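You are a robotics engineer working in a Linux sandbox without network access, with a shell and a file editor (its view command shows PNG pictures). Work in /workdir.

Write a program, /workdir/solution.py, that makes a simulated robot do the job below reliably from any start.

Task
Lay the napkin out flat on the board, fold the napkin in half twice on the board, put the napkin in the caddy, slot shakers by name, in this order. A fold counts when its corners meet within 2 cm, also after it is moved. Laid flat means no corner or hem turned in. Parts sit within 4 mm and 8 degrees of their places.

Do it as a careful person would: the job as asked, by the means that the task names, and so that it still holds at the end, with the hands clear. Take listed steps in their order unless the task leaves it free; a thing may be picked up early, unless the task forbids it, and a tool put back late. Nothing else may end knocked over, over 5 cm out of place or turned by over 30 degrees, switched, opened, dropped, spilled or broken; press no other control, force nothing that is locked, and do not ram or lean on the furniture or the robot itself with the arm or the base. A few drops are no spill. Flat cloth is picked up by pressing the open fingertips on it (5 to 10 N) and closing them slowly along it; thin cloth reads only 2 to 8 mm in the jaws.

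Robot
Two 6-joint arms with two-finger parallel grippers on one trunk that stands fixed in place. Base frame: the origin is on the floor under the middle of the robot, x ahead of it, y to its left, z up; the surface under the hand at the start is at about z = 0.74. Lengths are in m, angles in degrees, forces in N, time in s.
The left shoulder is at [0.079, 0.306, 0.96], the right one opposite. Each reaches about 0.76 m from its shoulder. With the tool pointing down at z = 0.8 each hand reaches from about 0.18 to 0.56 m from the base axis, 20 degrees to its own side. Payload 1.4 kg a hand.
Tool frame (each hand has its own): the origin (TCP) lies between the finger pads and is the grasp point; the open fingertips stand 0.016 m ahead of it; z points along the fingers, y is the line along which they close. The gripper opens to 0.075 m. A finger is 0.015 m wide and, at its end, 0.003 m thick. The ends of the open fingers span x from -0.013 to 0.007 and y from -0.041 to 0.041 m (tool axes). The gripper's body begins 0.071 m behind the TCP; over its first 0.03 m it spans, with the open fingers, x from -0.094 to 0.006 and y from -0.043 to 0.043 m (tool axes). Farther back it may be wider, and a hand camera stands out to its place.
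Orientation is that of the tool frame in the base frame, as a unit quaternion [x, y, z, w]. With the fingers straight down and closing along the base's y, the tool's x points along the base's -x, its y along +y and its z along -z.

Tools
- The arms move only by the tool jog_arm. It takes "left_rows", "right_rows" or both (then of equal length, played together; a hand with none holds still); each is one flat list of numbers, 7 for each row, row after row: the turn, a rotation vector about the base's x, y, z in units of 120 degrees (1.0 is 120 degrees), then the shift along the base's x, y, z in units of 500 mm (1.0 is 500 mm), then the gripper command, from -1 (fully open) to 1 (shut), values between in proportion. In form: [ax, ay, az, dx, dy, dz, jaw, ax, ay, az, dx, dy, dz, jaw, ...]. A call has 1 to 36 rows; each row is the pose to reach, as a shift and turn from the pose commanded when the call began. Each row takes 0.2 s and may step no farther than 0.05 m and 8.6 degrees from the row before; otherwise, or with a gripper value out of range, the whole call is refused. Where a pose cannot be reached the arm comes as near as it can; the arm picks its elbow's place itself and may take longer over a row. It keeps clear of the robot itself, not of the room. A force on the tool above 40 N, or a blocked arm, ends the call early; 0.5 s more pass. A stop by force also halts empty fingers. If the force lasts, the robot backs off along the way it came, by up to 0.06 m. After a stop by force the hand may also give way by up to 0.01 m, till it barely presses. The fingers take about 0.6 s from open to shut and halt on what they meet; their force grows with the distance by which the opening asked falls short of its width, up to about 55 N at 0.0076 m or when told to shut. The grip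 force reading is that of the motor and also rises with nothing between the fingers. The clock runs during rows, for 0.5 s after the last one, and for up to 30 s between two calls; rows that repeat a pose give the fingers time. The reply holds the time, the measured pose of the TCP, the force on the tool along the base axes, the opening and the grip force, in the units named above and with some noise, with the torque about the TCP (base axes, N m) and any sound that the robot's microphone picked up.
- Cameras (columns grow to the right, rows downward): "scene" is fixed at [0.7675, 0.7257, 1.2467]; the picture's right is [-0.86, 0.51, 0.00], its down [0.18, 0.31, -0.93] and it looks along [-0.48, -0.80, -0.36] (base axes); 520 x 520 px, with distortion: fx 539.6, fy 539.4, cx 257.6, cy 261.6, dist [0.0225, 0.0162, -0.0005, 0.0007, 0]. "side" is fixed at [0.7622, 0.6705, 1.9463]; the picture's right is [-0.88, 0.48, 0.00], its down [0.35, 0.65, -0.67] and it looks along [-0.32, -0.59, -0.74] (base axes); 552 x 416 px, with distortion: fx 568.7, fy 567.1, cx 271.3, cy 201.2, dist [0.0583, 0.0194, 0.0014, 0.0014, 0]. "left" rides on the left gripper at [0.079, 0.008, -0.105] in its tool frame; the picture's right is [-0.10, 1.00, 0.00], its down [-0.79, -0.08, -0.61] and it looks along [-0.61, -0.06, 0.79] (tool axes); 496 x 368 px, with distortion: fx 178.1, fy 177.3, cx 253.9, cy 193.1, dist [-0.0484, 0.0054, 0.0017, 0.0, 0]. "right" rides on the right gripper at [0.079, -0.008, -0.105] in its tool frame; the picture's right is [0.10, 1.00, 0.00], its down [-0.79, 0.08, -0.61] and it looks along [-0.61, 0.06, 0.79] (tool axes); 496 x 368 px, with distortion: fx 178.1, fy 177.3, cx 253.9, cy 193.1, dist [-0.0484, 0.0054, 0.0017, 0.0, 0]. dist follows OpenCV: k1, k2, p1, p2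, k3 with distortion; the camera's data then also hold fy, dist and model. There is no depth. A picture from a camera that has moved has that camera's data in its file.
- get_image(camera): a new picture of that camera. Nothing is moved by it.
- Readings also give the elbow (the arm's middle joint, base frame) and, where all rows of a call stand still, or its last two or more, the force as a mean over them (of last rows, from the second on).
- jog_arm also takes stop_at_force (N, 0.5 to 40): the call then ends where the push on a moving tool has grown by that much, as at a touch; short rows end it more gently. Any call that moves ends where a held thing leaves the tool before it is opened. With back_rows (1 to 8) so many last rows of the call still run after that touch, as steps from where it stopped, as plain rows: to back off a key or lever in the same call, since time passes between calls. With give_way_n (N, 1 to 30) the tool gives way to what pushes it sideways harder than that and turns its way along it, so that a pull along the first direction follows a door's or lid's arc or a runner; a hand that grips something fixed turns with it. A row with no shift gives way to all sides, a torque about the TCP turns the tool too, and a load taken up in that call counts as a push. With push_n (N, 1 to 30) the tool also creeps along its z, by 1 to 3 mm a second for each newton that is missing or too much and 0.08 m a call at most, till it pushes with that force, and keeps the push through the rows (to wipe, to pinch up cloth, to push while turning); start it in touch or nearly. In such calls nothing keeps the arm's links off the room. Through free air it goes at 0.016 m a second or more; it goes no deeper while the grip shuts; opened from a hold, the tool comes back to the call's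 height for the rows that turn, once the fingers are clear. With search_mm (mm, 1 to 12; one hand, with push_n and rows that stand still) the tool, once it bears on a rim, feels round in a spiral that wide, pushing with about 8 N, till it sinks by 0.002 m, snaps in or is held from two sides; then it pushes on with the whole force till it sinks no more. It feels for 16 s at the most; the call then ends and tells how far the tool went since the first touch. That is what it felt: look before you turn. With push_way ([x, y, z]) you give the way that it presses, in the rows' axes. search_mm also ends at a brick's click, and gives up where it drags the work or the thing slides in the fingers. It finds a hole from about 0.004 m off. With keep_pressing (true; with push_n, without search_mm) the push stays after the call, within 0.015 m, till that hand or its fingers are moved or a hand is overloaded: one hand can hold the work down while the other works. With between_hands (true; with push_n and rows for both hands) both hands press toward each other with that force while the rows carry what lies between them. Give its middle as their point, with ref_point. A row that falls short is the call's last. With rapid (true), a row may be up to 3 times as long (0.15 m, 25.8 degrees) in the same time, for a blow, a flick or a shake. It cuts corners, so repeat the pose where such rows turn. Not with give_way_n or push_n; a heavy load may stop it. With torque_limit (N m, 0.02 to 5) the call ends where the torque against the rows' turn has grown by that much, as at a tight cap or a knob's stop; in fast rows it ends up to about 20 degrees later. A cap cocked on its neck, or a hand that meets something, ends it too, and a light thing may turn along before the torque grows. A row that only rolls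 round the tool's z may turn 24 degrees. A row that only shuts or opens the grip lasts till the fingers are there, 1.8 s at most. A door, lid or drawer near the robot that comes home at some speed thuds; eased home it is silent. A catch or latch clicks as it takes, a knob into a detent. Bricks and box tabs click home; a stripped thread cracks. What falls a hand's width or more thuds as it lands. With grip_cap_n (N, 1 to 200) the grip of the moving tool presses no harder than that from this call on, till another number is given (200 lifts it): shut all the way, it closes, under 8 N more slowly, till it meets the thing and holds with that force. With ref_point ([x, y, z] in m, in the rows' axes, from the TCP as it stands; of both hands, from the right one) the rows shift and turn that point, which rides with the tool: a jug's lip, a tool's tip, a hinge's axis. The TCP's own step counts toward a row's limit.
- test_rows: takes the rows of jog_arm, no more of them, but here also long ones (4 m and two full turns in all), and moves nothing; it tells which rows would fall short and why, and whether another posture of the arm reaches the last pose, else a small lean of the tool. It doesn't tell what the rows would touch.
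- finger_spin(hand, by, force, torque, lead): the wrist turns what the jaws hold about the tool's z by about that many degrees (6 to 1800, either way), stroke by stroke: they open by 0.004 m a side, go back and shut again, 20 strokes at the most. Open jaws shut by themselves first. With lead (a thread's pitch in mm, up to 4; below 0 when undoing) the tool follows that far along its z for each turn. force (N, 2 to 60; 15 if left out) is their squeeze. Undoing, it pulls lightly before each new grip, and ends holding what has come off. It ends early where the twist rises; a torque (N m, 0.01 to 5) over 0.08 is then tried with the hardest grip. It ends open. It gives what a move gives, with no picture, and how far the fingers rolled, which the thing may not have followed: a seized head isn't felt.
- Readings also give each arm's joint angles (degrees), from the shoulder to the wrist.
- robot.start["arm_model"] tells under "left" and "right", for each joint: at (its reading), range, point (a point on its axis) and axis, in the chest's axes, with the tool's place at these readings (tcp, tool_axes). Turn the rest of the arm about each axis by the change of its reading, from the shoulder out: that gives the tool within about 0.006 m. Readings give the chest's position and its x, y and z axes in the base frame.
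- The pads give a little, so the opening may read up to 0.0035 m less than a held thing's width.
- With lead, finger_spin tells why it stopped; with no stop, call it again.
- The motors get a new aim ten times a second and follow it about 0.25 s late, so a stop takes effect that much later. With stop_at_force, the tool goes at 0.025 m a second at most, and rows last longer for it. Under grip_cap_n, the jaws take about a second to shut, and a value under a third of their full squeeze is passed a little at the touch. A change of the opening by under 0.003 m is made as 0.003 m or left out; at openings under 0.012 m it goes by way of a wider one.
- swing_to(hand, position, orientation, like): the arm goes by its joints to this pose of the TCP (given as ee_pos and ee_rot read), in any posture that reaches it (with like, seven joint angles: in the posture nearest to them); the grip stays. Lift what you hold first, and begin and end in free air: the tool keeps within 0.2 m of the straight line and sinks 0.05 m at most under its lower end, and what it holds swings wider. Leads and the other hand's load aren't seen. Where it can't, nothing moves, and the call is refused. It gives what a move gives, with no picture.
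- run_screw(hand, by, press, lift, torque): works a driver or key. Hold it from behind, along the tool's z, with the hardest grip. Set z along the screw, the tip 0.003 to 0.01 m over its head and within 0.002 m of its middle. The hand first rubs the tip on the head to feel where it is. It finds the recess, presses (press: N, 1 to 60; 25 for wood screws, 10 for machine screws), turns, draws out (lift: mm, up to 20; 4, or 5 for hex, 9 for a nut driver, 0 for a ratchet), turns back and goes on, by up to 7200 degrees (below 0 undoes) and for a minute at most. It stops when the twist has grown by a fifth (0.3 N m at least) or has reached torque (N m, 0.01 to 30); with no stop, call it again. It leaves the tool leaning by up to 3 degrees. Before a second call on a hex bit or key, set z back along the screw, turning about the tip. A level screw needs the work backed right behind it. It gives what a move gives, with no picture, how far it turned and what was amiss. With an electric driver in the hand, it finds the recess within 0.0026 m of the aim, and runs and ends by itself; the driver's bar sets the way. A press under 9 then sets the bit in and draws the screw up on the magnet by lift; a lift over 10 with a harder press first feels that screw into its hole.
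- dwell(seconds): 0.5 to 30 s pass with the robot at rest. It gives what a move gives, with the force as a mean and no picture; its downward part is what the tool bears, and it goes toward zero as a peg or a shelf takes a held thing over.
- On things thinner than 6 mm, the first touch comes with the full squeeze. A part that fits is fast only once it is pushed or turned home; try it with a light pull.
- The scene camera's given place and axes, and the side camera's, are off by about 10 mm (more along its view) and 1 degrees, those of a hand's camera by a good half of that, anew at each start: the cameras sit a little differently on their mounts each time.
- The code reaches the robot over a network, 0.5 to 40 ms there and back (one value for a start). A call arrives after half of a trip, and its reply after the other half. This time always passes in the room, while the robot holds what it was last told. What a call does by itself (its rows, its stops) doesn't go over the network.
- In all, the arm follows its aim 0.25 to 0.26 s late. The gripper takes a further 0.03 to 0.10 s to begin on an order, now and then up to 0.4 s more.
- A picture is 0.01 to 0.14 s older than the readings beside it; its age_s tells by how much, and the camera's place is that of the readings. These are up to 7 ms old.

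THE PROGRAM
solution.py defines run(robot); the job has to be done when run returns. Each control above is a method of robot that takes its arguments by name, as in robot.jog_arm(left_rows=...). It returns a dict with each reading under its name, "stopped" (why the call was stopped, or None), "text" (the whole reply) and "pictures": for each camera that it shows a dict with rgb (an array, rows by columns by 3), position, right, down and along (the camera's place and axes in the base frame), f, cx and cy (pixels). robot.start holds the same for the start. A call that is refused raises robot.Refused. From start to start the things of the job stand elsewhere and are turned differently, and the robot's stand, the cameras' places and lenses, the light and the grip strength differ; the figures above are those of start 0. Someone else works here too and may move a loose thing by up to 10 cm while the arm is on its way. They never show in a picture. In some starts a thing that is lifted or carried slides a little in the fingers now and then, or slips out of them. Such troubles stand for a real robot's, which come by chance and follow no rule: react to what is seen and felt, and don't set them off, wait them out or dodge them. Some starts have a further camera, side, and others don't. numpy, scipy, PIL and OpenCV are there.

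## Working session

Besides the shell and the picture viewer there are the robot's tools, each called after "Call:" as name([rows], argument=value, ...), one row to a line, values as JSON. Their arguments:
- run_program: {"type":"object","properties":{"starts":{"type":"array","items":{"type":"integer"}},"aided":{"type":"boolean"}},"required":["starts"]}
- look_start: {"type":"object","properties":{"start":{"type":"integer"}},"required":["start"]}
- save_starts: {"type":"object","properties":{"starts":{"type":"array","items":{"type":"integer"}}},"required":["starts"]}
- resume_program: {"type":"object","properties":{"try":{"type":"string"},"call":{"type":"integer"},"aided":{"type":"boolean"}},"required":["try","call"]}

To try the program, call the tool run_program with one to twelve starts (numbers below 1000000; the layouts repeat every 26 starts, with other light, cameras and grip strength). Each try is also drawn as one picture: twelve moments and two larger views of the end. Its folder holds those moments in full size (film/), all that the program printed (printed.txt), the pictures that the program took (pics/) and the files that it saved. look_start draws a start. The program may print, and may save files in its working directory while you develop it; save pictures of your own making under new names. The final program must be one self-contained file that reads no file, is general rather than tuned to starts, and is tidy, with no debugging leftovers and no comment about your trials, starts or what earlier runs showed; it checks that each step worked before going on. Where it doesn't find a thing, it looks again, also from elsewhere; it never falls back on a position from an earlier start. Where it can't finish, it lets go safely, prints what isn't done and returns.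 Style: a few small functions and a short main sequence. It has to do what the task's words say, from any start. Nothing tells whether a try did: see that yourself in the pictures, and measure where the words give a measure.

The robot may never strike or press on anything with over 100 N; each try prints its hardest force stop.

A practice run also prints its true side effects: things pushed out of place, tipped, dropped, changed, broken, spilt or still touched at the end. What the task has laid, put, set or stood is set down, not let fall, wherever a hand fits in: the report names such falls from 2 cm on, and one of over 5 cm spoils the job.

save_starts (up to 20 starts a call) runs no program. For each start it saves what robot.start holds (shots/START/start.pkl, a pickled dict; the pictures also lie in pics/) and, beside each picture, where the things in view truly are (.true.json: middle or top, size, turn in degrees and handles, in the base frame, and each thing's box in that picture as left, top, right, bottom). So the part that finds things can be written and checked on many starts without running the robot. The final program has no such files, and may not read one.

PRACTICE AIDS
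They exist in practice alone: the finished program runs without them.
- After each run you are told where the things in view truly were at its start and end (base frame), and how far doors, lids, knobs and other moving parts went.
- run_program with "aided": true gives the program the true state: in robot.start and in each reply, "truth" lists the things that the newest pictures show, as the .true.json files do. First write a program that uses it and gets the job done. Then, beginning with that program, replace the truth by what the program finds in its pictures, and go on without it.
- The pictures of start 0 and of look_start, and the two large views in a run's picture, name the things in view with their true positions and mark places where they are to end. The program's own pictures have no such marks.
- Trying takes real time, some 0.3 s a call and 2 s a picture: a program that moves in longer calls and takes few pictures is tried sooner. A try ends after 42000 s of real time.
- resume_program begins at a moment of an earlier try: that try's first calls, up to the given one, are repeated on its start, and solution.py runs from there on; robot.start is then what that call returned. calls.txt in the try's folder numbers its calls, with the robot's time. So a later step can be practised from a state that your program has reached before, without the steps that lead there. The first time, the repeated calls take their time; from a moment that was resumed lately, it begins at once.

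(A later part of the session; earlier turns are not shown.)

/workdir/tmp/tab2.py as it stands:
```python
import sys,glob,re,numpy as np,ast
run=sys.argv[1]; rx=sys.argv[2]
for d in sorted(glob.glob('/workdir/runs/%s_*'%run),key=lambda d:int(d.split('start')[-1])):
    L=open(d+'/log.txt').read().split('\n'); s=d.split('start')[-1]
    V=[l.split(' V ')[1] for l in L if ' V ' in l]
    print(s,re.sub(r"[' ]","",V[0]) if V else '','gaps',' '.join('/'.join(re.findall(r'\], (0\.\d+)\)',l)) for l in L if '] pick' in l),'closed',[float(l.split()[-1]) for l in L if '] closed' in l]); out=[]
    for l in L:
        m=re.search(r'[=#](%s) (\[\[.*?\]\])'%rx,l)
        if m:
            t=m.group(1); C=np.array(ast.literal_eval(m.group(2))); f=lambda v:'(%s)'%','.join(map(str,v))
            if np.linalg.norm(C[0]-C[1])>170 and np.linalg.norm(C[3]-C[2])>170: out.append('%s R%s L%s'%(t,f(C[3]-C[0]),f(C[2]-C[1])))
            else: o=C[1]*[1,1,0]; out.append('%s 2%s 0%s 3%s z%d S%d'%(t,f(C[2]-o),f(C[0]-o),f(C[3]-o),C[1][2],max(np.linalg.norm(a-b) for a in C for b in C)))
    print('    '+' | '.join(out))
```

```bash
cd /workdir; cat exp/p12.py; echo ==========; cat exp/p13.py; echo =========; cat exp/p19.py
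```

```text
def fold_again(rig, strip, V):
    """s = 1: the right end goes onto the left one."""
    s = V.get("s") or (1 if board_top(rig)[1, 3] >= 0 else -1)
    near_hand = "right" if s > 0 else "left"; far_hand = other(near_hand)
    C = strip.corners
    A0, E0, A1, E1 = (C[2], C[3], C[1], C[0]) if s > 0 else (C[1], C[0], C[2], C[3])
    along = unit(A1 - A0 + E1 - E0); ahead = s * np.cross(along, UP); width = (E0 - A0 + E1 - A1) @ ahead / 2
    kind = V.get("A", ("pleat", 0.012, 0.045))
    if kind[0] == "pleat":
        pa = pleat(A0, unit(along + ahead), 45 * s, *kind[1:])
    else:
        pa = hem_pinch(A0, -unit(along + ahead), kind[1], -45 * s, 0.002)
    kind = V.get("E", ("pleat", 0.016, 0.052))
    if kind[0] == "pleat":
        pe = pleat(E0, unit(along - ahead), -45 * s, *kind[1:])
    else:
        pe = hem_pinch(E0 - kind[2] * ahead, -along, kind[1], 0, 0.002)
    pinches = {near_hand: pa, far_hand: pe}
    held = lambda p: at_height(p.middle + p.drift * p.bite, BOARD_Z)
    def lean(point, heading, angle):
        return leaned(tool_pose(point, heading), np.cross(direction(rig.bearing(near_hand, point) / 2), UP) * np.radians(angle))
    if not pick_up(rig, {near_hand: pa}): return let_go(rig, {near_hand: pa})
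    probe("heldA"); snap2("heldA", near_hand)
    rig.go({near_hand: lean(held(pa) + 0.02 * UP, pa.heading + V.get("yaw", -90) * s * 0.2, 33)}, 0.1)
    if not pick_up(rig, {far_hand: pe}): return let_go(rig, pinches)
    probe("heldE"); snap2("heldE", far_hand)
    a, e = held(pa), held(pe); ia, ie = a - A0, e - E0
    mirror = lambda v: v - 2 * (v @ along) * along
    drag = V.get("drag", 0.04) * along
    def poses(u, z, t, ends):
        """u: how far along from the start to the end; t: how far the wrists have turned."""
        pa_, pe_ = (p + u * (q - p) + z * UP for p, q in zip((a, e), ends))
        ha = pa.heading + V.get("yaw", -90) * s * (0.2 + 0.8 * t); he = pe.heading + t * (V.get("eyaw", 45) * s if kind[0] == "pleat" else 0)
        return lean(pa_, ha, 33 + 7 * np.sin(np.pi * t)), tool_pose(pe_, he)
    def move(steps, ends, speed=0.1):
        P = [poses(*step, ends) for step in steps]
        return rig.go({near_hand: [p[0] for p in P], far_hand: [p[1] for p in P]}, speed)
    ends = (A1 + mirror(ia) - drag, E1 + mirror(ie) - drag)
    span = np.linalg.norm(ends[0] - a); L = (np.linalg.norm(A1 + mirror(ia) - a)) / 2      # half the length between the held points' places
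    top = 1 - L / span
    h = V.get("h", 0.97) * L + 0.012
    log("flip", "span", round(span, 3), "L", round(L, 3), "top", round(top, 2), "width", round(width, 3))
    move([(0.15 * top, 0.07, 0.25), (0.5 * top, 0.125, 0.55), (top, h, 0.9), (top + (1 - top) * 0.15, h - 0.004, 1)], ends); probe("top2")
    def lower_corners(hands):
        seen = napkin_on_board(rig, [rig.look(hand) for hand in hands])
        return seen.farthest(unit(along - ahead)), seen.farthest(unit(along + ahead))
    A1, E1 = lower_corners(HANDS); log("lower", ((np.array([A1, E1]) - board_top(rig)[:3, 3])[:, :2] * 1000).round().tolist())
    ends = (A1 + mirror(ia), E1 + mirror(ie))
    top = 1 - L / np.linalg.norm(ends[0] - a)
    move([(top + (1 - top) * u, z, 1) for u, z in ((0.45, h - 0.028), (0.72, 0.09), (0.9, 0.05), (0.97, 0.025))], ends, 0.08)
    T = rig.eased(far_hand, poses(1, 0.014, 1, ends)[1]); rig.go({far_hand: T}, 0.05); probe("downE")
    turned = lambda p, T: Pinch(-p.bite / 2 * T[:3, 1], p.bite / 2 * T[:3, 1], 0)
    let_go(rig, {far_hand: turned(pe, T)})
    rig.travel({}); probe("freeE")
    ha = pa.heading + V.get("yaw", -90) * s
    rig.go({near_hand: tool_pose(ends[0] - 0.012 * along + 0.035 * UP, ha)}, 0.08)
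    A2 = lower_corners([near_hand])[0]; log("lower again", ((A2 - A1)[:2] * 1000).round())
    T = rig.eased(near_hand, tool_pose((A2 if np.linalg.norm(A2 - A1) < 0.01 else A1) + mirror(ia) + 0.012 * UP, ha))
    rig.go({near_hand: T}, 0.05); rig.settle({near_hand: T}); probe("downA"); snap2("downA", near_hand); log("lean", round(np.degrees(np.arccos(-T[2, 2]))))
    let_go(rig, {near_hand: turned(pa, T)})
PUSH = dict(right_pinch=("push", 0.025), right=(-0.014, 0.0, 0), left=(-0.002, 0.0, 0))
VARIANTS = {1900: dict(), 1926: dict(p=PUSH), 1952: dict(yaw=0, drag=0.1), 1978: dict(p=PUSH, drag=0.1, eyaw=90), 2004: dict(drag=0.1, A=("pleat", 0.018, 0.056)), 2030: dict(p=PUSH, drag=0.1, yaw=-45, E=("pleat", 0.022, 0.06)),
            2056: dict(drag=0.1, eyaw=0), 1911: dict(drag=0.12), 1937: dict(p=PUSH, drag=0.12, yaw=0), 1908: dict(drag=0.08, p=PUSH), 1934: dict(drag=0.08, E=("hem", 0.03, 0.015)), 1905: dict(p=PUSH, drag=0.06)}
def experiment(robot):
    V = VARIANTS[START]; PAR.update(V.get("p", {})); log("V", V); CAP[0] = 210
    rig = Rig(robot); survey(rig); RIG[:] = [rig]
    n = lay_flat(rig); log("FLAT"); CAP[0] = 350
    while not fold_by_corners(rig, push_away(rig, n)): n = lay_flat(rig)
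    TAG[0] = "strip"; n = see_napkin(rig); result(rig, "strip")
    TAG[0] = "fold2"; fold_again(rig, n, V); TAG[0] = "square"; n = see_napkin(rig); result(rig, "square")
==========
VERTEX = TIP + [0.014, 0, -0.003]
def fold_again(rig, strip, V):
    """s = 1: the right end goes onto the left one."""
    s = page_side(rig)
    near_hand = "left" if s > 0 else "right"; far_hand = other(near_hand)
    C = strip.corners
    A0, E0, A1, E1 = (C[2], C[3], C[1], C[0]) if s > 0 else (C[1], C[0], C[2], C[3])
    along = unit(A1 - A0 + E1 - E0); ahead = s * np.cross(along, UP)
    pa = pleat(A0, unit(along + ahead), 45 * s, *V.get("A", (0.012, 0.045)))
    kind = V.get("E", ("push", 0.032))
    if kind[0] == "pleat": pe = pleat(E0, unit(along - ahead), -45 * s, *kind[1:])
    elif kind[0] == "push": pe = hem_pinch(E0, unit(ahead - along), kind[1], 45 * s, 0.002)
    else:
        q = strip.outline[np.linalg.norm(strip.outline - (E0 + kind[2] * unit(A0 - E0)), axis=1).argmin()]
        pe = hem_pinch(q, -along, kind[1], 0, 0.002)
    pinches = {near_hand: pa, far_hand: pe}
    held = lambda p: at_height(p.middle + p.drift * p.bite, BOARD_Z)
    def lean(point, heading, angle, toward):
        return leaned(tool_pose(point, heading), np.cross(direction(s * toward), UP) * np.radians(angle))
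    if not pick_up(rig, {near_hand: pa}, 0.01): return let_go(rig, {near_hand: pa})
    probe("heldA")
    a, e = held(pa), held(pe)
    rig.go({near_hand: lean(a + 0.01 * UP, pa.heading, 30, -25)}, 0.1)
    if not pick_up(rig, {far_hand: pe}, 0.012): return let_go(rig, pinches)
    probe("heldE"); snap2("heldE", far_hand)
    yaw, beta, toward = V.get("end", (0, 40, -60))
    def turned(t):
        return lean(np.zeros(3), pa.heading + s * yaw * t, 30 + (beta - 30) * t, -25 + (toward + 25) * t), tool_pose(np.zeros(3), pe.heading + s * t * {"pleat": 90, "push": -45, "hem": 0}[kind[0]])
    def move(steps, speed=0.1):
        return rig.go({hand: [shifted(turned(t)[k], P[k] + z * UP) for P, z, t in steps] for k, hand in enumerate((near_hand, far_hand))}, speed)
    drag = 0.14
    start = np.array([a, e]); fold = start + (((A1 - drag * along - start) @ along - NAPKIN_SIDE / 2))[:, None] * along
    h = V.get("h", 0.15); log("flip", s, "drag", round(drag, 2))
    mix = lambda P, Q, u: P + u * (Q - P)
    move([(mix(start, fold, 0.15), 0.07, 0), (mix(start, fold, 0.5), 0.12, 0.2), (fold, h, 0.5), (fold + 0.02 * along, h - 0.003, 0.6)]); probe("top2")
    seen = napkin_on_board(rig, [rig.look(hand) for hand in HANDS])
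    A1, E1 = seen.farthest(unit(along - ahead)), seen.farthest(unit(along + ahead)); log("lower", ((np.array([A1, E1]) - board_top(rig)[:3, 3])[:, :2] * 1000).round().tolist())
    vertex = turned(1)[0][:3, :3] @ (VERTEX - TIP) * [1, 1, 0]
    end = np.array([A1 + 0.003 * (ahead - along) - vertex, E1 - 0.018 * ahead - 0.008 * along])
    zr = V.get("z", 0.013)
    move([(mix(fold, end, u), z, t) for u, z, t in ((0.45, h - 0.022, 0.85), (0.72, 0.095, 1), (0.92, 0.05, 1), (0.98, 0.035, 1))], 0.08); probe("low")
    rig.go({far_hand: shifted(turned(1)[1], end[1] + 0.014 * UP)}, 0.05); probe("downE"); snap2("downE", far_hand)
    rig.grip({far_hand: 0.04}, rows=4); rig.busy.discard(far_hand)
    rig.travel({}); rig.look(near_hand); probe("freeE")
    T = rig.eased(near_hand, shifted(turned(1)[0], end[0] + zr * UP))
    rig.go({near_hand: T}, 0.05); rig.settle({near_hand: T}); probe("downA"); snap2("downA", near_hand); log("lean", round(np.degrees(np.arccos(-T[2, 2]))), "vertex", (apply(np.linalg.inv(rig.tool(near_hand)), truth("napkin", "own_corners")[[0, 3] if s > 0 else [1, 2]]) * 1000).round().tolist())
    rig.grip({near_hand: 0.025}, rows=3); probe("opened")
    rig.go({near_hand: shifted(T, -0.05 * T[:3, 2])}, 0.08); rig.busy.clear()
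HEM = ("hem", 0.026, 0.018)
VARIANTS = {2082: dict(E=HEM), 2108: dict(end=(35, 35, -60)), 2134: dict(end=(-45, 40, -80)), 2160: dict(end=(0, 55, -55), E=HEM), 2186: dict(z=0.032), 2212: dict(end=(35, 35, -60), z=0.032), 2238: dict(end=(-90, 25, -45), E=("pleat", 0.016, 0.052)),
            2264: dict(end=(0, 25, -30), E=("hem", 0.022, 0.015)), 1963: dict(), 1931: dict(end=(35, 35, -60), E=HEM), 1962: dict(end=(-45, 40, -80), z=0.028), 1960: dict(end=(0, 55, -55), z=0.025)}
def experiment(robot):
    V = VARIANTS[START]; PAR.update(V.get("p", {})); log("V", V); CAP[0] = 220
    rig = Rig(robot); survey(rig); RIG[:] = [rig]
    n = lay_flat(rig); log("FLAT"); CAP[0] = 350
    while not fold_by_corners(rig, push_away(rig, n)): n = lay_flat(rig)
    TAG[0] = "strip"; n = see_napkin(rig); result(rig, "strip"); log("wished", ((strip_place(rig) - board_top(rig)[:3, 3]) * 1000).round())
    TAG[0] = "fold2"; fold_again(rig, n, V); TAG[0] = "square"; n = see_napkin(rig); result(rig, "square")
=========
def open_corner(n, opened=135):
    yaw = opened + wrap(n.yaw + 45 - opened, 90)
    near = n.outline[np.linalg.norm(n.outline - n.farthest(direction(yaw)), axis=1) < 0.06]
    normals = [direction(yaw + a) for a in (45, -45)]
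    return at_height(sum((near @ v).max() * v for v in normals), BOARD_Z), unit(sum(normals))
def close_up(rig, point, tag):
    hand = rig.nearer(point); v = rig.look_at(hand, point, 0.85, 0); u = v.project(point).astype(int)
    a = np.pad(np.clip(v.rgb, 0, 255).astype(np.uint8), ((90, 90), (90, 90), (0, 0)))[u[1]:u[1] + 180, u[0]:u[0] + 180]
    if a.size: cv2.imwrite("s%03d_%s.png" % (SPY[0].n, tag), cv2.resize(a, (440, 440), interpolation=cv2.INTER_CUBIC)[..., ::-1])
def iron(rig, n, kind):
    corner, out = open_corner(n); hand = rig.nearer(corner)
    way, inset, width = dict(across=(90, 0.026, 0.05), along=(0, 0.032, 0.05), pat=(90, 0.022, 0))[kind]
    p = corner - inset * out; q = Pinch(p - 0.02 * direction(heading_of(out) + way), p + 0.02 * direction(heading_of(out) + way), rig.bearing(hand, p))
    rig.openings[hand] = 0.0; T = shifted(q.pose(rig, hand), 0.03 * UP)
    rig.travel({hand: T}, BOARD_Z + 0.07); rig.go({hand: shifted(T, -0.012 * UP)}); rig.grip({hand: 0.0}, rows=10, **pressing(4))
    if width: rig.jog({hand: q.rows(np.r_[0, np.linspace(0.013, width, 8), width])}, **pressing(4))
    rig.rise([hand], BOARD_Z + 0.07, 0.08); probe(kind)
def carry(rig, n, kind):
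    inside = compartment(rig); centre = inside[:3, 3]
    if kind == "side": out = direction(n.yaw - 90); corner = n.side_middle(2); pinch = hem_pinch(corner, out, 0.04, 0, 0.002)
    else: out = direction(n.yaw - 45); corner = n.farthest(out); pinch = hem_pinch(corner, out, 0.04, 45)
    hand = min(HANDS, key=lambda hand: max(rig.distance(hand, corner), rig.distance(hand, centre - 0.08 * LEFT)))
    if pick_up(rig, {hand: pinch}, 0.022):
        probe("heldC"); tip = rig.tip(hand); h = 0.795
        if kind == "line":
            way = unit((centre - n.middle) * [1, 1, 0]); end = centre + 0.08 * way; H = heading_of(way) + 90
            P = [(tip, h, pinch.heading), (n.middle + 0.17 * way, h, H), (end - 0.05 * way, h, H), (end, 0.762, H)]
        elif kind == "diamond":
            way = -inside[:3, 1]; end = centre + 0.08 * way; H = heading_of(way) + 90
            P = [(tip, h, pinch.heading), (centre - 0.06 * way, h, H), (end - 0.05 * way, h, H), (end, 0.762, H)]
        else:
            way = -inside[:3, 1]; end = centre + 0.06 * way; H = heading_of(way) + 90
            P = [(tip, h, pinch.heading), (centre - 0.2 * way if tip[1] > centre[1] + 0.22 else tip, 0.815, H), (centre - 0.05 * way, 0.815, H), (end - 0.04 * way, 0.79, H), (end, 0.762, H)]
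        rig.go({hand: [tool_pose(at_height(p, z), heading) for p, z, heading in P]}, 0.07); probe("carried")
    rig.grip({hand: 0.025}, rows=4); rig.rise([hand], CLEAR_Z, 0.1); rig.busy.clear(); rig.openings[hand] = 0.0
    v = rig.look_at(hand, centre, 0.97, 0); note(rig, "caddy", [v], None, centre); result(rig, "caddy")
    log("in caddy", mm(apply(np.linalg.inv(compartment(rig)), truth_now(rig))))

I1, I2, I3 = ("across", "along"), ("along", "across"), ("pat", "across")
VARIANTS = {2966: dict(span=0.118, lands=2, unlean=0, irons=I1, carry="line"), 2992: dict(span=0.108, lands=2, unlean=1, irons=I2, carry="diamond"), 3018: dict(span=0.128, lands=1, unlean=1, irons=I3, carry="side"),
            2327: dict(span=0.108, lands=1, unlean=0, irons=I3, carry="line"), 2353: dict(span=0.128, lands=2, unlean=1, irons=I1, carry="diamond"), 2379: dict(span=0.118, lands=2, unlean=0, irons=I2, carry="side"),
            2300: dict(span=0.128, lands=2, unlean=0, irons=I2, carry="line"), 2326: dict(span=0.118, lands=1, unlean=1, irons=I3, carry="diamond"), 2352: dict(span=0.108, lands=2, unlean=1, irons=I1, carry="side"),
            2191: dict(span=0.118, lands=2, unlean=1, irons=I3, carry="line"), 2217: dict(span=0.108, lands=2, unlean=0, irons=I1, carry="diamond"), 2243: dict(span=0.128, lands=1, unlean=0, irons=I2, carry="side")}
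def experiment(robot):
    V = VARIANTS[START]; log("V", V); CAP[0] = 200; PAR.update(V)
    rig = Rig(robot); survey(rig); RIG[:] = [rig]
    n = lay_flat(rig); log("FLAT"); CAP[0] = 440
    while not first_fold(rig, push_away(rig, n)): n = lay_flat(rig)
    TAG[0] = "strip"; n = see_napkin(rig); result(rig, "strip")
    n = turn_strip(rig, n)
    while not second_fold(rig, n): TAG[0] = "again"; n = see_napkin(rig); result(rig, "again")
    TAG[0] = "square"; n = see_napkin(rig); result(rig, "square")
    if spread(truth("napkin", "own_corners")) > 70: return
    close_up(rig, open_corner(n)[0], "near1")
    for kind in V["irons"]: iron(rig, n, kind)
    close_up(rig, open_corner(n)[0], "near2")
    TAG[0] = "fixed"; n = see_napkin(rig); result(rig, "fixed")
    carry(rig, n, V["carry"])
```

```bash
cd /workdir; for r in 105 106 107 108; do echo "=== $r"; python3 tmp/tab2.py $r 'V |strip|heldA|heldE|pick|downA|opened|square|STOP|Error' | cut -c1-260; done
```

```text
=== 105
1900 {} gaps 0.0017/0.002 0.0026 0.0 closed []
    strip R(4,3,1) L(-8,-12,4) | heldA R(3,1,5) L(-12,-15,3) | square R(5,-5,3) L(-10,-15,3)
1905 {p:{right_pinch:(push,0.025),right:(-0.014,0.0,0),left:(-0.002,0.0,0)},drag:0.06} gaps 0.0016/0.0016 0.0027 0.0 closed []
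    strip R(0,14,1) L(6,-15,4) | heldA R(0,16,0) L(4,-6,1) | square R(-2,16,0) L(3,2,-7)
1908 {drag:0.08,p:{right_pinch:(push,0.025),right:(-0.014,0.0,0),left:(-0.002,0.0,0)}} gaps  closed []
    
1911 {drag:0.12} gaps 0.0016/0.0016 0.0022 0.0 closed []
    strip R(7,9,1) L(-5,-8,0) | heldA R(5,10,1) L(-1,-1,11) | square R(5,10,1) L(-9,4,1)
1926 {p:{right_pinch:(push,0.025),right:(-0.014,0.0,0),left:(-0.002,0.0,0)}} gaps 0.002/0.002 0.0021 0.0017 closed []
    strip R(3,18,1) L(-2,0,4) | heldA R(-2,-1,-1) L(-10,-4,3) | heldE R(0,0,-3) L(-10,-3,3) | downA 2(-14,-4,1) 0(-3,3,17) 3(-1,3,15) z0 S20 | square 2(-15,-4,1) 0(-6,-4,4) 3(-3,-3,7) z1 S15
1934 {drag:0.08,E:(hem,0.03,0.015)} gaps 0.0015/0.0022 0.0019 0.0422 closed []
    strip R(5,8,1) L(-3,-6,0) | heldA R(5,8,1) L(5,-4,2) | square R(-6,20,0) L(9,4,9)
1937 {p:{right_pinch:(push,0.025),right:(-0.014,0.0,0),left:(-0.002,0.0,0)},drag:0.12,yaw:0} gaps 0.0/0.0019 0.0019/0.0019 0.0021 0.0517 closed []
    strip R(2,18,1) L(10,6,0) | heldA R(1,21,0) L(2,4,7) | square R(0,21,0) L(8,12,14)
1952 {yaw:0,drag:0.1} gaps 0.0017/0.0019 0.0025 0.0 closed []
    strip R(3,4,1) L(-8,-10,5) | heldA R(6,3,-5) L(-8,-11,5) | square R(2,7,4) L(-9,-11,5)
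1978 {p:{right_pinch:(push,0.025),right:(-0.014,0.0,0),left:(-0.002,0.0,0)},drag:0.1,eyaw:90} gaps  closed []
    
2004 {drag:0.1,A:(pleat,0.018,0.056)} gaps 0.0017/0.002 0.0027 0.0479 closed []
    strip R(-3,0,10) L(-4,-13,0) | heldA R(3,2,25) L(-6,-14,0) | square R(4,1,17) L(-6,-15,0)
2030 {p:{right_pinch:(push,0.025),right:(-0.014,0.0,0),left:(-0.002,0.0,0)},drag:0.1,yaw:-45,E:(pleat,0.022,0.06)} gaps 0.0016/0.002 0.0025 0.0 closed []
    strip R(1,14,6) L(-3,-12,23) | heldA R(9,11,9) L(-13,-12,17) | square R(-2,7,12) L(-20,-10,13)
2056 {drag:0.1,eyaw:0} gaps  closed []
    
=== 106
1931 {end:(35,35,-60),E:(hem,0.026,0.018)} gaps 0.0017/0.002 0.0017 0.0027 closed []
    strip R(-4,10,0) L(-4,-8,2) | heldA R(-2,11,0) L(-12,-12,9) | heldE R(-3,10,0) L(-20,-18,7) | downA 2(-139,-84,22) 0(-142,-87,1) 3(-145,-77,1) z6 S166 | opened 2(-157,-83,19) 0(-143,-86,1) 3(-146,-76,1) z5 S178 | square 2(-163,-115,26) 0(-143,-86,1) 3(-146
1960 {end:(0,55,-55),z:0.025} gaps  closed []
    
1962 {end:(-45,40,-80),z:0.028} gaps 0.0016/0.0018 0.0016 0.0023 closed []
    strip R(2,2,1) L(-9,-13,0) | heldA R(2,4,1) L(-16,-8,0) | heldE R(1,4,1) L(-15,-11,1) | downA 2(-224,-104,21) 0(-205,-75,1) 3(-204,-71,2) z24 S246 | opened 2(-220,-105,19) 0(-206,-76,1) 3(-205,-72,2) z21 S243 | square 2(-220,-106,19) 0(-206,-76,1) 3(-205,-
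1963 {} gaps 0.0018/0.0014 0.0022 0.0022 closed []
    strip R(3,4,2) L(-9,-18,6) | heldA R(0,8,1) L(-3,2,-1) | heldE R(0,8,1) L(-2,3,-2) | downA 2(-3,5,11) 0(-22,-11,1) 3(-24,-5,1) z12 S26 | opened 2(-6,9,11) 0(-23,-7,1) 3(-26,-2,1) z14 S29 | square 2(-15,-3,21) 0(-18,-4,1) 3(-20,1,2) z4 S22
2082 {E:(hem,0.026,0.018)} gaps 0.0019/0.0019 0.003 0.0385 closed []
    strip R(8,2,13) L(-9,-8,0) | heldA R(12,12,10) L(-14,-12,0) | square R(18,-1,19) L(-11,-20,0)
2108 {end:(35,35,-60)} gaps 0.0017/0.0021 0.0021 0.0021 closed []
    strip R(2,5,1) L(2,-7,1) | heldA R(5,4,5) L(-4,-9,0) | heldE R(2,5,5) L(-5,-9,0) | downA 2(-10,-11,1) 0(-1,22,16) 3(0,30,17) z1 S45 | opened 2(-10,-10,1) 0(-7,29,27) 3(2,42,27) z1 S59 | square 2(-10,-10,1) 0(-9,29,26) 3(-19,67,15) z1 S78
2134 {end:(-45,40,-80)} gaps 0.0016/0.0022 0.0023 0.0023 closed []
    strip R(-4,7,5) L(-2,-11,0) | heldA R(-6,-5,-3) L(-20,-20,0) | heldE R(-3,-7,-5) L(-20,-22,0) | downA 2(-19,-25,1) 0(-2,3,27) 3(-8,0,23) z1 S41 | opened 2(-18,-24,1) 0(-5,-4,28) 3(-4,6,30) z0 S44 | square 2(-18,-24,1) 0(-7,-2,26) 3(-4,10,33) z1 S48
2160 {end:(0,55,-55),E:(hem,0.026,0.018)} gaps 0.0017/0.0021 0.0027 0.0384 closed []
    strip R(-7,3,3) L(-1,-6,2) | heldA R(3,2,0) L(-33,-20,1) | square R(4,-1,-3) L(-18,-37,1)
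2186 {z:0.032} gaps 0.0017/0.0022 0.0022 0.0022 closed []
    strip R(-2,2,7) L(-1,-11,0) | heldA R(4,4,16) L(-3,-10,0) | heldE R(-4,7,13) L(-1,-11,0) | downA 2(-2,-11,1) 0(20,5,35) 3(19,16,45) z1 S55 | opened 2(-2,-11,1) 0(33,-19,13) 3(29,-10,25) z1 S39 | square 2(-2,-11,1) 0(33,-19,13) 3(29,-10,25) z1 S39
2212 {end:(35,35,-60),z:0.032} gaps 0.0016/0.0016 0.002 0.0023 closed []
    strip R(4,8,1) L(-2,-9,0) | heldA R(9,9,2) L(-1,-9,0) | heldE R(7,9,5) L(0,-9,0) | downA 2(-4,-11,1) 0(4,26,35) 3(7,38,31) z1 S58 | opened 2(-4,-11,1) 0(-5,68,36) 3(-15,84,16) z1 S96 | square 2(-4,-11,1) 0(-9,74,32) 3(-14,84,16) z1 S96
2238 {end:(-90,25,-45),E:(pleat,0.016,0.052)} gaps 0.0017/0.0017 0.0017 0.0519 closed []
    strip R(2,1,10) L(-15,-14,0) | heldA R(-7,11,14) L(-19,-20,0) | square R(115,148,177) L(-14,-30,18)
2264 {end:(0,25,-30),E:(hem,0.022,0.015)} gaps 0.0017/0.002 0.002 0.034 closed []
    strip R(-7,-1,10) L(-4,-11,0) | heldA R(5,4,22) L(-27,-25,0) | square R(-2,0,7) L(-14,-27,0)
=== 107
1957 {carry:open,yaw:20} gaps 0.0016/0.0016 0.003 0.0 0.0028 0.0 0.0026 0.0 closed []
    strip R(-1,13,1) L(4,-1,1) | heldA R(-3,14,0) L(-6,3,1) | heldA R(-4,16,0) L(-7,3,2) | heldA R(-4,17,0) L(-11,3,3) | square R(-6,16,0) L(-8,13,0)
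1988 {carry:open} gaps 0.0015/0.0019 0.0023 0.0023 closed []
    strip R(0,14,0) L(3,4,0) | heldA R(-1,16,0) L(-13,-11,-1) | heldE R(-2,17,0) L(-12,-12,-1) | square 2(-97,-125,1) 0(-214,22,-16) 3(-64,-169,17) z10 S245
1989 {carry:open} gaps 0.0016/0.002 0.0025 0.0019 0.0034 closed []
    strip R(-2,5,5) L(1,-22,0) | heldA R(-4,5,7) L(5,1,-10) | heldE R(-7,6,7) L(7,9,-2) | square 2(3,-7,9) 0(-28,18,4) 3(3,-32,6) z23 S58
2014 {carry:open,hang:1} gaps 0.0017/0.0017 0.0026 0.0024 closed []
    strip R(7,2,1) L(-3,-16,0) | heldA R(7,3,1) L(0,-1,6) | heldE R(6,3,1) L(-3,-1,4) | square 2(0,-14,10) 0(-16,-9,1) 3(40,-46,11) z16 S67
2015 {yaw:90} gaps 0.0016/0.0019 0.0024 0.0019 closed []
    strip R(-27,19,4) L(2,18,0) | heldA R(-28,22,4) L(11,-5,4) | heldE R(-27,25,3) L(2,-10,4) | square 2(1,3,7) 0(-13,10,1) 3(-48,-49,6) z3 S71
2041 {carry:open,P:(0.024,0.075)} gaps 0.0014/0.0022 0.0025 0.0011 closed []
    strip R(-9,43,0) L(65,2,0) | heldA R(-18,66,0) L(65,-8,-2) | heldE R(-21,63,0) L(66,1,8) | square 2(-60,-72,1) 0(-116,-14,1) 3(8,-151,12) z7 S185
2290 {} gaps 0.0014/0.0022 0.0022 0.0025 0.0018 closed []
    strip R(-4,8,0) L(2,-4,1) | heldA R(5,6,20) L(-9,-12,0) | heldE R(-5,10,17) L(-8,-12,0) | square 2(21,32,5) 0(21,21,9) 3(21,15,19) z1 S38
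2316 {carry:open,hang:1} gaps 0.0015/0.0019 0.0025 0.0019 0.0065 closed []
    strip R(7,6,7) L(-1,-5,0) | heldA R(5,5,7) L(-2,-5,0) | heldE R(0,6,8) L(-2,-5,0) | square 2(30,7,1) 0(8,-14,3) 3(17,-8,21) z1 S30
2342 {yaw:90,carry:open} gaps 0.0017/0.0019 0.0022 0.002 0.0061 closed []
    strip R(6,2,8) L(-4,-7,3) | heldA R(9,7,24) L(-9,-12,3) | heldE R(-5,12,23) L(-8,-13,3) | square 2(-28,17,5) 0(-11,12,1) 3(5,13,28) z1 S40
2368 {yaw:45,carry:open,hang:1,P:(0.024,0.075)} gaps 0.0015/0.0019 0.0027 0.0015 closed []
    strip R(-6,-2,8) L(-6,-12,0) | heldA R(0,0,10) L(-25,-21,0) | heldE R(-4,1,8) L(-25,-24,0) | square 2(-4,79,10) 0(8,78,15) 3(5,84,23) z1 S86
2394 {lean:22,d:0.027} gaps 0.0019/0.0019 0.0063 0.0022 closed []
    strip R(24,1,12) L(-8,-16,0) | heldA R(12,11,13) L(-10,-18,0) | heldE R(8,9,14) L(-13,-20,0) | square 2(87,248,7) 0(167,97,11) 3(60,232,1) z-17 S263
2420 {hang:1} gaps 0.0018/0.0086 0.0023 0.0018 0.0034 closed []
    strip R(-6,10,2) L(1,2,0) | heldA R(4,5,9) L(-3,-2,0) | heldE R(0,7,8) L(-3,-3,0) | square 2(19,24,1) 0(19,24,14) 3(23,28,23) z1 S42
=== 108
2040 [g] gaps 0.0016/0.0019 0.0019 0.0021 closed []
    strip R(-30,25,0) L(-5,15,0) | heldA R(-31,28,0) L(-10,11,12) | heldE R(-32,29,0) L(-15,9,6) | square 2(-11,-26,3) 0(-8,21,2) 3(73,-19,2) z17 S90
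2066 [g,steps] gaps 0.0017/0.002 0.0022 0.0022 closed []
    strip R(6,2,1) L(-11,-18,0) | heldA R(4,4,1) L(-14,12,-10) | heldE R(5,4,1) L(-9,15,-14) | square 2(10,-24,3) 0(-29,-2,1) 3(23,-60,17) z14 S79
2067 [g] gaps 0.0017/0.0021 0.0027 0.0 0.0025 0.0021 closed []
    strip R(4,2,1) L(-7,-10,0) | heldA R(1,4,1) L(-5,10,-12) | heldA R(0,6,0) L(-11,18,2) | heldE R(0,7,0) L(-11,18,1) | square 2(-15,-12,6) 0(-24,28,1) 3(26,-9,4) z21 S62
2092 [g] gaps 0.0017/0.0018 0.0022 0.0 0.0022 0.002 closed []
    strip R(0,16,0) L(0,1,0) | heldA R(-2,16,0) L(-11,7,2) | heldA R(-3,18,0) L(-8,5,0) | heldE R(-3,18,0) L(-8,6,-3) | square 2(-5,-8,1) 0(-29,74,1) 3(80,21,1) z6 S121
2093 [g,steps] gaps  closed []
    
2119 [g] gaps 0.0/0.0021 0.0018/0.0015 0.0024 0.0 0.0027 0.0018 closed []
    strip R(5,23,1) L(26,-1,1) | heldA R(5,23,0) L(12,-10,-6) | heldA R(6,23,1) L(20,17,-14) | heldE R(5,22,1) L(21,17,-1) | square 2(-44,-2,1) 0(-60,20,1) 3(49,-13,6) z1 S113
2446 [g] gaps 0.0018/0.0018 0.0022 0.0018 closed []
    strip R(7,2,12) L(-6,-11,0) | heldA R(15,14,9) L(-9,-16,0) | heldE R(8,16,11) L(-10,-16,0) | square 2(24,15,9) 0(-1,1,12) 3(7,-16,31) z1 S41
2472 [g] gaps 0.0017/0.0017 0.0024 0.0031 closed []
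    strip R(11,-1,11) L(-14,-23,10) | heldA R(14,13,20) L(-14,-22,10) | heldE R(4,17,21) L(-14,-23,10) | square 2(27,25,1) 0(0,2,2) 3(-1,-12,14) z1 S48
2498 [g] gaps 0.0019/0.0021 0.0034 0.0025 closed []
    strip R(-1,9,1) L(3,-2,5) | heldA R(8,8,2) L(-3,-5,5) | heldE R(6,7,4) L(-3,-5,5) | square 2(28,15,1) 0(6,2,3) 3(8,-11,11) z1 S34
2524 [g,steps] gaps 0.0015/0.0021 0.003 0.0027 closed []
    strip R(9,-5,0) L(2,-6,8) | heldA R(5,5,8) L(0,-8,8) | heldE R(3,6,5) L(1,-8,8) | square 2(20,22,1) 0(15,8,1) 3(9,-5,6) z1 S29
2550 [g,steps] gaps 0.0017/0.0017 0.0029 0.0017 closed []
    strip R(-11,11,1) L(12,-4,1) | heldA R(2,3,8) L(-2,-12,0) | heldE R(-3,6,9) L(-3,-15,0) | square R(7,6,11) L(-14,-23,0)
2576 [g] gaps 0.0015/0.002 0.0073 0.0032 closed []
    strip R(-10,7,4) L(-13,-6,16) | heldA R(5,5,4) L(-19,-6,13) | heldA R(5,5,3) L(-19,-8,13)
```

```bash
cd /workdir; for s in 2160 2134 2264 2108; do echo "== $s"; grep -E '=strip|#heldA|#heldE|#top2|#low|#downA|=square|pick' runs/106_start$s/log.txt | cut -c1-250; done; ls runs/106_start2160/*.png | head -50; cat tmp/rep.py
```

```text
== 2160
[74 111s] pick True [('l', 't0', [-4, 3], 0.0017), ('r', 't0', [-4, 4], 0.0021)]
[91 135s] =strip [[-105, -145, 1], [-105, 165, 1], [-106, 159, 3], [-112, -142, 4]] pairs [[7, -3, -3], [1, 6, -2]] spread 310 open 0.49 top 21
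[97 148s] pick True [('l', 't0', [3, -5], 0.0027)]
[98 148s] #heldA [[-108, -148, 8], [-105, 159, 1], [-138, 139, 2], [-105, -146, 8]] tips [[-97, -139, 4], [-239, -594, 206]] [0.0027, 0.0452]
[100 153s] pick False [('r', 't15', [-2, -22], 0.0384)]
[108 162s] =square [[-18, -2, 171], [-103, 112, 1], [-121, 75, 2], [-14, -3, 168]] pairs [[-4, 1, 3], [18, 37, -1]] spread 221 open 0.29 top 187
== 2134
[74 111s] pick True [('l', 't0', [-5, 1], 0.0016), ('r', 't0', [-3, 5], 0.0022)]
[93 137s] =strip [[-101, -165, 1], [-127, 150, 1], [-129, 139, 1], [-105, -158, 6]] pairs [[4, -7, -5], [2, 11, 0]] spread 316 open 0.49 top 21
[102 160s] pick True [('l', 't0', [0, -4], 0.0023)]
[103 160s] #heldA [[-89, -153, 20], [-131, 137, 1], [-151, 117, 1], [-95, -158, 17]] tips [[-90, -160, 3], [-239, -595, 207]] [0.0023, 0.0452]
[113 174s] pick True [('r', 't18', [11, -1], 0.0023)]
[114 174s] #heldE [[-91, -152, 20], [-133, 132, 1], [-153, 110, 1], [-94, -159, 15]] tips [[-83, -160, 4], [27, -126, 6]] [0.0023, 0.0023]
[117 177s] #top2 [[-104, -109, 141], [-127, 90, 1], [-148, 68, 1], [-110, -113, 136]] tips [[-101, -120, 125], [2, -121, 118]] [0.0022, 0.0022]
[121 182s] #low [[-101, 87, 54], [-129, 83, 1], [-149, 57, 1], [-107, 84, 49]] tips [[-105, 70, 39], [24, 95, 33]] [0.0023, 0.0022]
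[133 193s] #downA [[-130, 82, 27], [-128, 79, 1], [-147, 54, 1], [-136, 79, 23]] tips [[-132, 67, 13], [-237, -595, 214]] [0.0022, 0.0403]
[143 201s] =square [[-136, 77, 26], [-129, 79, 1], [-147, 55, 1], [-133, 89, 33]] pairs [[-3, -12, -7], [18, 24, 0]] spread 48 open 0.23 top 34
== 2264
[77 115s] pick True [('l', 't0', [-3, 2], 0.0017), ('r', 't0', [0, 4], 0.002)]
[96 141s] =strip [[-94, -166, 1], [-136, 147, 1], [-140, 136, 1], [-101, -167, 11]] pairs [[7, 1, -10], [4, 11, 0]] spread 316 open 0.49 top 16
[102 153s] pick True [('l', 't0', [1, -4], 0.002)]
[103 153s] #heldA [[-97, -173, 2], [-138, 135, 1], [-165, 110, 1], [-92, -169, 24]] tips [[-88, -164, 4], [-239, -594, 205]] [0.002, 0.0449]
[105 158s] pick False [('r', 't18', [0, -22], 0.034)]
[113 167s] =square [[-17, -2, 171], [-133, 94, 1], [-147, 67, 1], [-19, -2, 178]] pairs [[2, 0, -7], [14, 27, 0]] spread 230 open 0.26 top 188
== 2108
[75 112s] pick True [('l', 't0', [-3, 3], 0.0017), ('r', 't0', [-5, 4], 0.0021)]
[93 138s] =strip [[-139, -124, 1], [-118, 190, 1], [-116, 183, 2], [-137, -119, 2]] pairs [[-2, -5, -1], [-2, 7, -1]] spread 314 open 0.51 top 15
[102 152s] pick True [('l', 't0', [2, -4], 0.0021)]
[103 152s] #heldA [[-135, -128, 0], [-129, 171, 1], [-133, 162, 1], [-130, -124, 5]] tips [[-126, -120, 4], [-239, -595, 208]] [0.0021, 0.0445]
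[113 167s] pick True [('r', 't15', [9, -3], 0.0021)]
[114 167s] #heldE [[-130, -131, 0], [-127, 168, 1], [-132, 159, 1], [-128, -126, 5]] tips [[-122, -121, 5], [4, -107, 4]] [0.0019, 0.0021]
[117 170s] #top2 [[-137, -98, 130], [-131, 119, 1], [-135, 110, 1], [-135, -91, 134]] tips [[-131, -84, 130], [-17, -98, 123]] [0.0019, 0.0021]
[121 175s] #low [[-128, 135, 43], [-131, 117, 1], [-140, 107, 1], [-127, 143, 44]] tips [[-128, 146, 40], [-8, 142, 39]] [0.0019, 0.0021]
[132 186s] #downA [[-133, 138, 16], [-132, 116, 1], [-142, 105, 1], [-132, 146, 17]] tips [[-132, 150, 12], [-235, -594, 215]] [0.0019, 0.0399]
[142 200s] =square [[-141, 145, 26], [-132, 116, 1], [-142, 106, 1], [-151, 183, 15]] pairs [[10, -38, 11], [10, 10, 0]] spread 78 open 0.29 top 32
runs/106_start2160/film.png
runs/106_start2160/s017_start.png
runs/106_start2160/s029_draw_corner.png
runs/106_start2160/s040_draw_corner.png
runs/106_start2160/s051_draw_corner.png
runs/106_start2160/s064_draw_corner.png
runs/106_start2160/s078_fold_by_cor.png
runs/106_start2160/s081_fold_by_cor.png
runs/106_start2160/s084_pplaced.png
runs/106_start2160/s090_strip.png
runs/106_start2160/s098_pheldA.png
runs/106_start2160/s107_square.png
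import sys,glob,cv2,numpy as np,re
# usage: rep.py run 'logregex' 'pat,pat' width rows_per_start(last n pictures) [starts]
run,rx,pats,w=sys.argv[1],sys.argv[2],sys.argv[3],int(sys.argv[4]); per=int(sys.argv[5]) if len(sys.argv)>5 else 1
ds=sorted((d for r in run.split(',') for d in glob.glob('/workdir/runs/%s_*'%r)),key=lambda d:(d.split('/')[-1][:3],int(d.split('start')[-1])))
if len(sys.argv)>6: ds=[d for d in ds if d.split('start')[-1] in sys.argv[6].split(',')]
rows=[]
for d in ds:
    s=d.split('start')[-1]
    if rx:
        for l in open(d+'/log.txt'):
            if re.search(rx,l): print(s,re.sub(r', ',',',l.rstrip().split('] ',1)[-1])[:210])
    ims=[]
    for p in pats.split(',') if pats else []:
        fs=sorted(glob.glob(d+'/s[0-9]*_'+p+'.png')); im=cv2.imread(fs[-1]) if fs else np.zeros((w,w,3),np.uint8)
        im=cv2.resize(im,(w,w),interpolation=cv2.INTER_AREA); cv2.putText(im,s+' '+p,(3,12),0,0.42,(0,255,255),1); ims.append(im)
    if ims: rows.append(np.hstack(ims))
if rows:
    while len(rows)%per: rows.append(rows[0]*0)
    cv2.imwrite('/workdir/tmp/m.png',np.vstack([np.hstack(rows[i:i+per]) for i in range(0,len(rows),per)]))
```

```bash
cd /workdir; for r in 099 100 101 104 110; do echo "=== $r: $(cmp -s runs/${r}_*/solution.py /dev/null; ls -d runs/${r}_* | wc -l)"; python3 tmp/tab2.py $r 'strip|turned|heldE|placed2|downA|square' 2>&1| cut -c1-240 | head -26; done
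```

```text
=== 099: 1
1042 {d:0.038} gaps 0.0023 closed []
    square 2(-12,3,1) 0(-6,-55,16) 3(1,-62,15) z1 S67
=== 100: 1
1042 {d:0.03,slope:0} gaps 0.0028 closed []
    square 2(-7,6,1) 0(-9,-50,4) 3(10,29,-6) z0 S81
=== 101: 1
1042 {d:0.022,slope:0.004} gaps 0.0039 closed []
    square 2(-8,5,1) 0(-1,9,7) 3(-2,25,1) z0 S25
=== 104: 6
2  gaps  closed []
    
28  gaps  closed []
    
54  gaps  closed []
    
80  gaps  closed []
    
106  gaps  closed []
    
132  gaps  closed []
    
=== 110: 12
2035 {hem:0.027,brush:wide,z:0.035,carry:side} gaps 0.0016/0.0016 0.0016/0.0084 closed []
    strip R(2,12,18) L(-6,-4,9) | turned R(7,12,14) L(-8,-2,8) | turned R(13,16,14) L(-9,0,8) | turned R(15,18,15) L(-9,1,8) | heldE R(8,21,10) L(-9,1,8) | square 2(-9,-3,9) 0(47,-66,3) 3(138,-20,13) z1 S148
2061 {drape:1,hem:0.027,carry:side} gaps 0.0015/0.0018 0.0018/0.0022 closed []
    strip R(9,19,13) L(4,4,1) | turned R(17,11,8) L(6,0,1) | turned R(18,16,10) L(6,0,1) | turned R(24,11,8) L(6,-2,1) | heldE R(2,4,2) L(5,-2,1) | placed2 2(-8,-47,1) 0(30,-11,11) 3(136,-162,17) z1 S212 | square 2(-11,-46,1) 0(-22,-62,1) 3
2087 {brush:run,z:0.04,yaw:(-40,-40),carry:pleat} gaps 0.0018/0.0018 0.0033 0.0027 closed []
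    strip R(1,19,2) L(-9,-4,1) | turned 2(-11,0,2) 0(-139,-136,1) 3(-121,-129,2) z1 S194 | turned 2(-10,2,3) 0(-142,-50,1) 3(-123,-53,2) z1 S150 | turned 2(-10,5,2) 0(-159,-31,1) 3(-140,-35,2) z1 S161 | heldE 2(-10,6,2) 0(-157,-30,11) 3(-12
2170 {drape:1,hem:0.027,carry:pleat} gaps 0.0018/0.0018 0.0024/0.0022 0.0029 closed []
    strip R(3,21,1) L(9,15,1) | turned R(22,6,0) L(14,9,0) | turned 2(16,4,-15) 0(-142,-49,1) 3(-120,-54,1) z-11 S167 | turned 2(17,4,1) 0(-135,-31,1) 3(-114,-40,1) z0 S155 | heldE 2(17,3,-1) 0(-127,-26,11) 3(-124,-37,3) z-1 S147 | placed2 
2196 {brush:wide,yaw:(-40,-40),carry:top} gaps 0.0017/0.0017 0.002 0.0017 closed []
    strip R(5,15,1) L(6,4,0) | turned 2(8,1,-20) 0(-111,-111,1) 3(-93,-104,2) z-19 S164 | turned 2(9,0,-9) 0(-140,-41,1) 3(-120,-45,3) z-12 S154 | turned 2(9,-2,1) 0(-141,-20,1) 3(-122,-28,3) z1 S151 | heldE 2(9,-4,1) 0(-158,-25,13) 3(-139,
2197 {drape:1,carry:side} gaps 0.0016/0.0016 0.0023 0.0023 0.0018 closed []
    strip R(11,8,1) L(3,-16,7) | turned R(10,-7,1) L(-16,-5,7) | heldE R(13,-9,-3) L(-15,-5,7) | placed2 2(40,20,1) 0(2,-1,26) 3(16,-6,25) z1 S50 | square 2(38,27,1) 0(5,4,10) 3(9,-15,11) z1 S52
2223 {hem:0.022,brush:loose,pitch:20,carry:pleat} gaps 0.0014/0.0022 0.0018/0.0029 closed []
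    strip R(1,6,3) L(-11,-17,0) | turned R(8,1,2) L(-20,8,0) | heldE R(2,1,0) L(-20,8,0) | square 2(-17,11,1) 0(3,-106,26) 3(52,-63,39) z1 S121
2758 {hem:0.027,brush:loose,carry:side} gaps 0.0017/0.002 0.0006/0.0017 0.0014/0.0023 closed []
    strip R(9,3,11) L(0,-11,4) | turned R(9,3,11) L(-1,-11,3) | turned R(11,2,12) L(-1,-10,3) | turned 2(-2,-10,4) 0(-122,-138,1) 3(-113,-136,11) z1 S184 | heldE R(-1,1,16) L(-2,-10,8) | heldE R(1,0,7) L(-3,-4,0) | square 2(-1,-5,3) 0(99,-1
2784 {hem:0.027,brush:wide,carry:top} gaps 0.0016/0.002 0.0121/0.0119 0.0121/0.0126 closed []
    strip R(-3,13,3) L(3,3,6) | turned R(14,19,5) L(5,2,6) | turned R(26,17,5) L(5,0,6) | turned 2(5,-2,7) 0(-157,-108,1) 3(-126,-98,6) z1 S193 | heldE 2(4,-2,7) 0(-135,-121,22) 3(-128,-103,2) z1 S183 | heldE 2(4,-2,7) 0(-131,-123,21) 3(-12
2810 {hem:0.027,brush:run,z:0.06,carry:pleat} gaps 0.0019/0.0024 0.0/0.0048 0.0019/0.0017 closed []
    strip R(2,1,4) L(-4,-17,0) | turned R(-9,11,1) L(-8,-15,0) | turned R(-10,18,1) L(-11,-13,0) | turned R(6,23,3) L(-9,-11,0) | heldE R(-9,3,4) L(-14,-9,1) | heldE R(28,34,16) L(-14,-3,1) | square R(149,88,14) L(32,50,0)
2836 {brush:loose,carry:side} gaps 0.0016/0.0022 0.0017 0.0016 closed []
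    strip R(-22,18,1) L(2,7,1) | turned R(-18,25,1) L(1,7,0) | turned R(-7,35,1) L(1,7,0) | turned R(-6,38,0) L(1,7,0) | heldE R(-14,35,1) L(3,5,11) | heldE R(-21,30,1) L(14,4,22)
2862 {drape:1,carry:top} gaps 0.0016/0.0016 0.002 0.0086 closed []
    strip R(6,18,1) L(10,7,8) | turned R(20,23,1) L(8,-9,10) | turned 2(9,-9,11) 0(-151,-121,1) 3(-105,-104,1) z1 S195 | turned 2(8,-9,11) 0(-134,-85,1) 3(-83,-81,1) z1 S161 | heldE 2(8,-9,11) 0(-135,-85,14) 3(-80,-68,5) z1 S161 | placed2 2cmp: invalid --ignore-initial value ‘runs/104_start2/solution.py’
cmp: Try 'cmp --help' for more information.
cmp: invalid --ignore-initial value ‘runs/110_start2087/solution.py’
cmp: Try 'cmp --help' for more information.
```

```bash
cd /workdir; python3 tmp/rep.py 105 '' 'strip,pheldA,heldA,pheldE,ptop2,pdownE,pfreeE,downA,pdownA,square' 300 1 1926; python3 -c "
import cv2,numpy as np
a=cv2.imread('/workdir/tmp/m.png'); w=300
cv2.imwrite('/workdir/tmp/m.png',np.vstack([a[:,:5*w],a[:,5*w:]]))"
```

```text
(no output)
```

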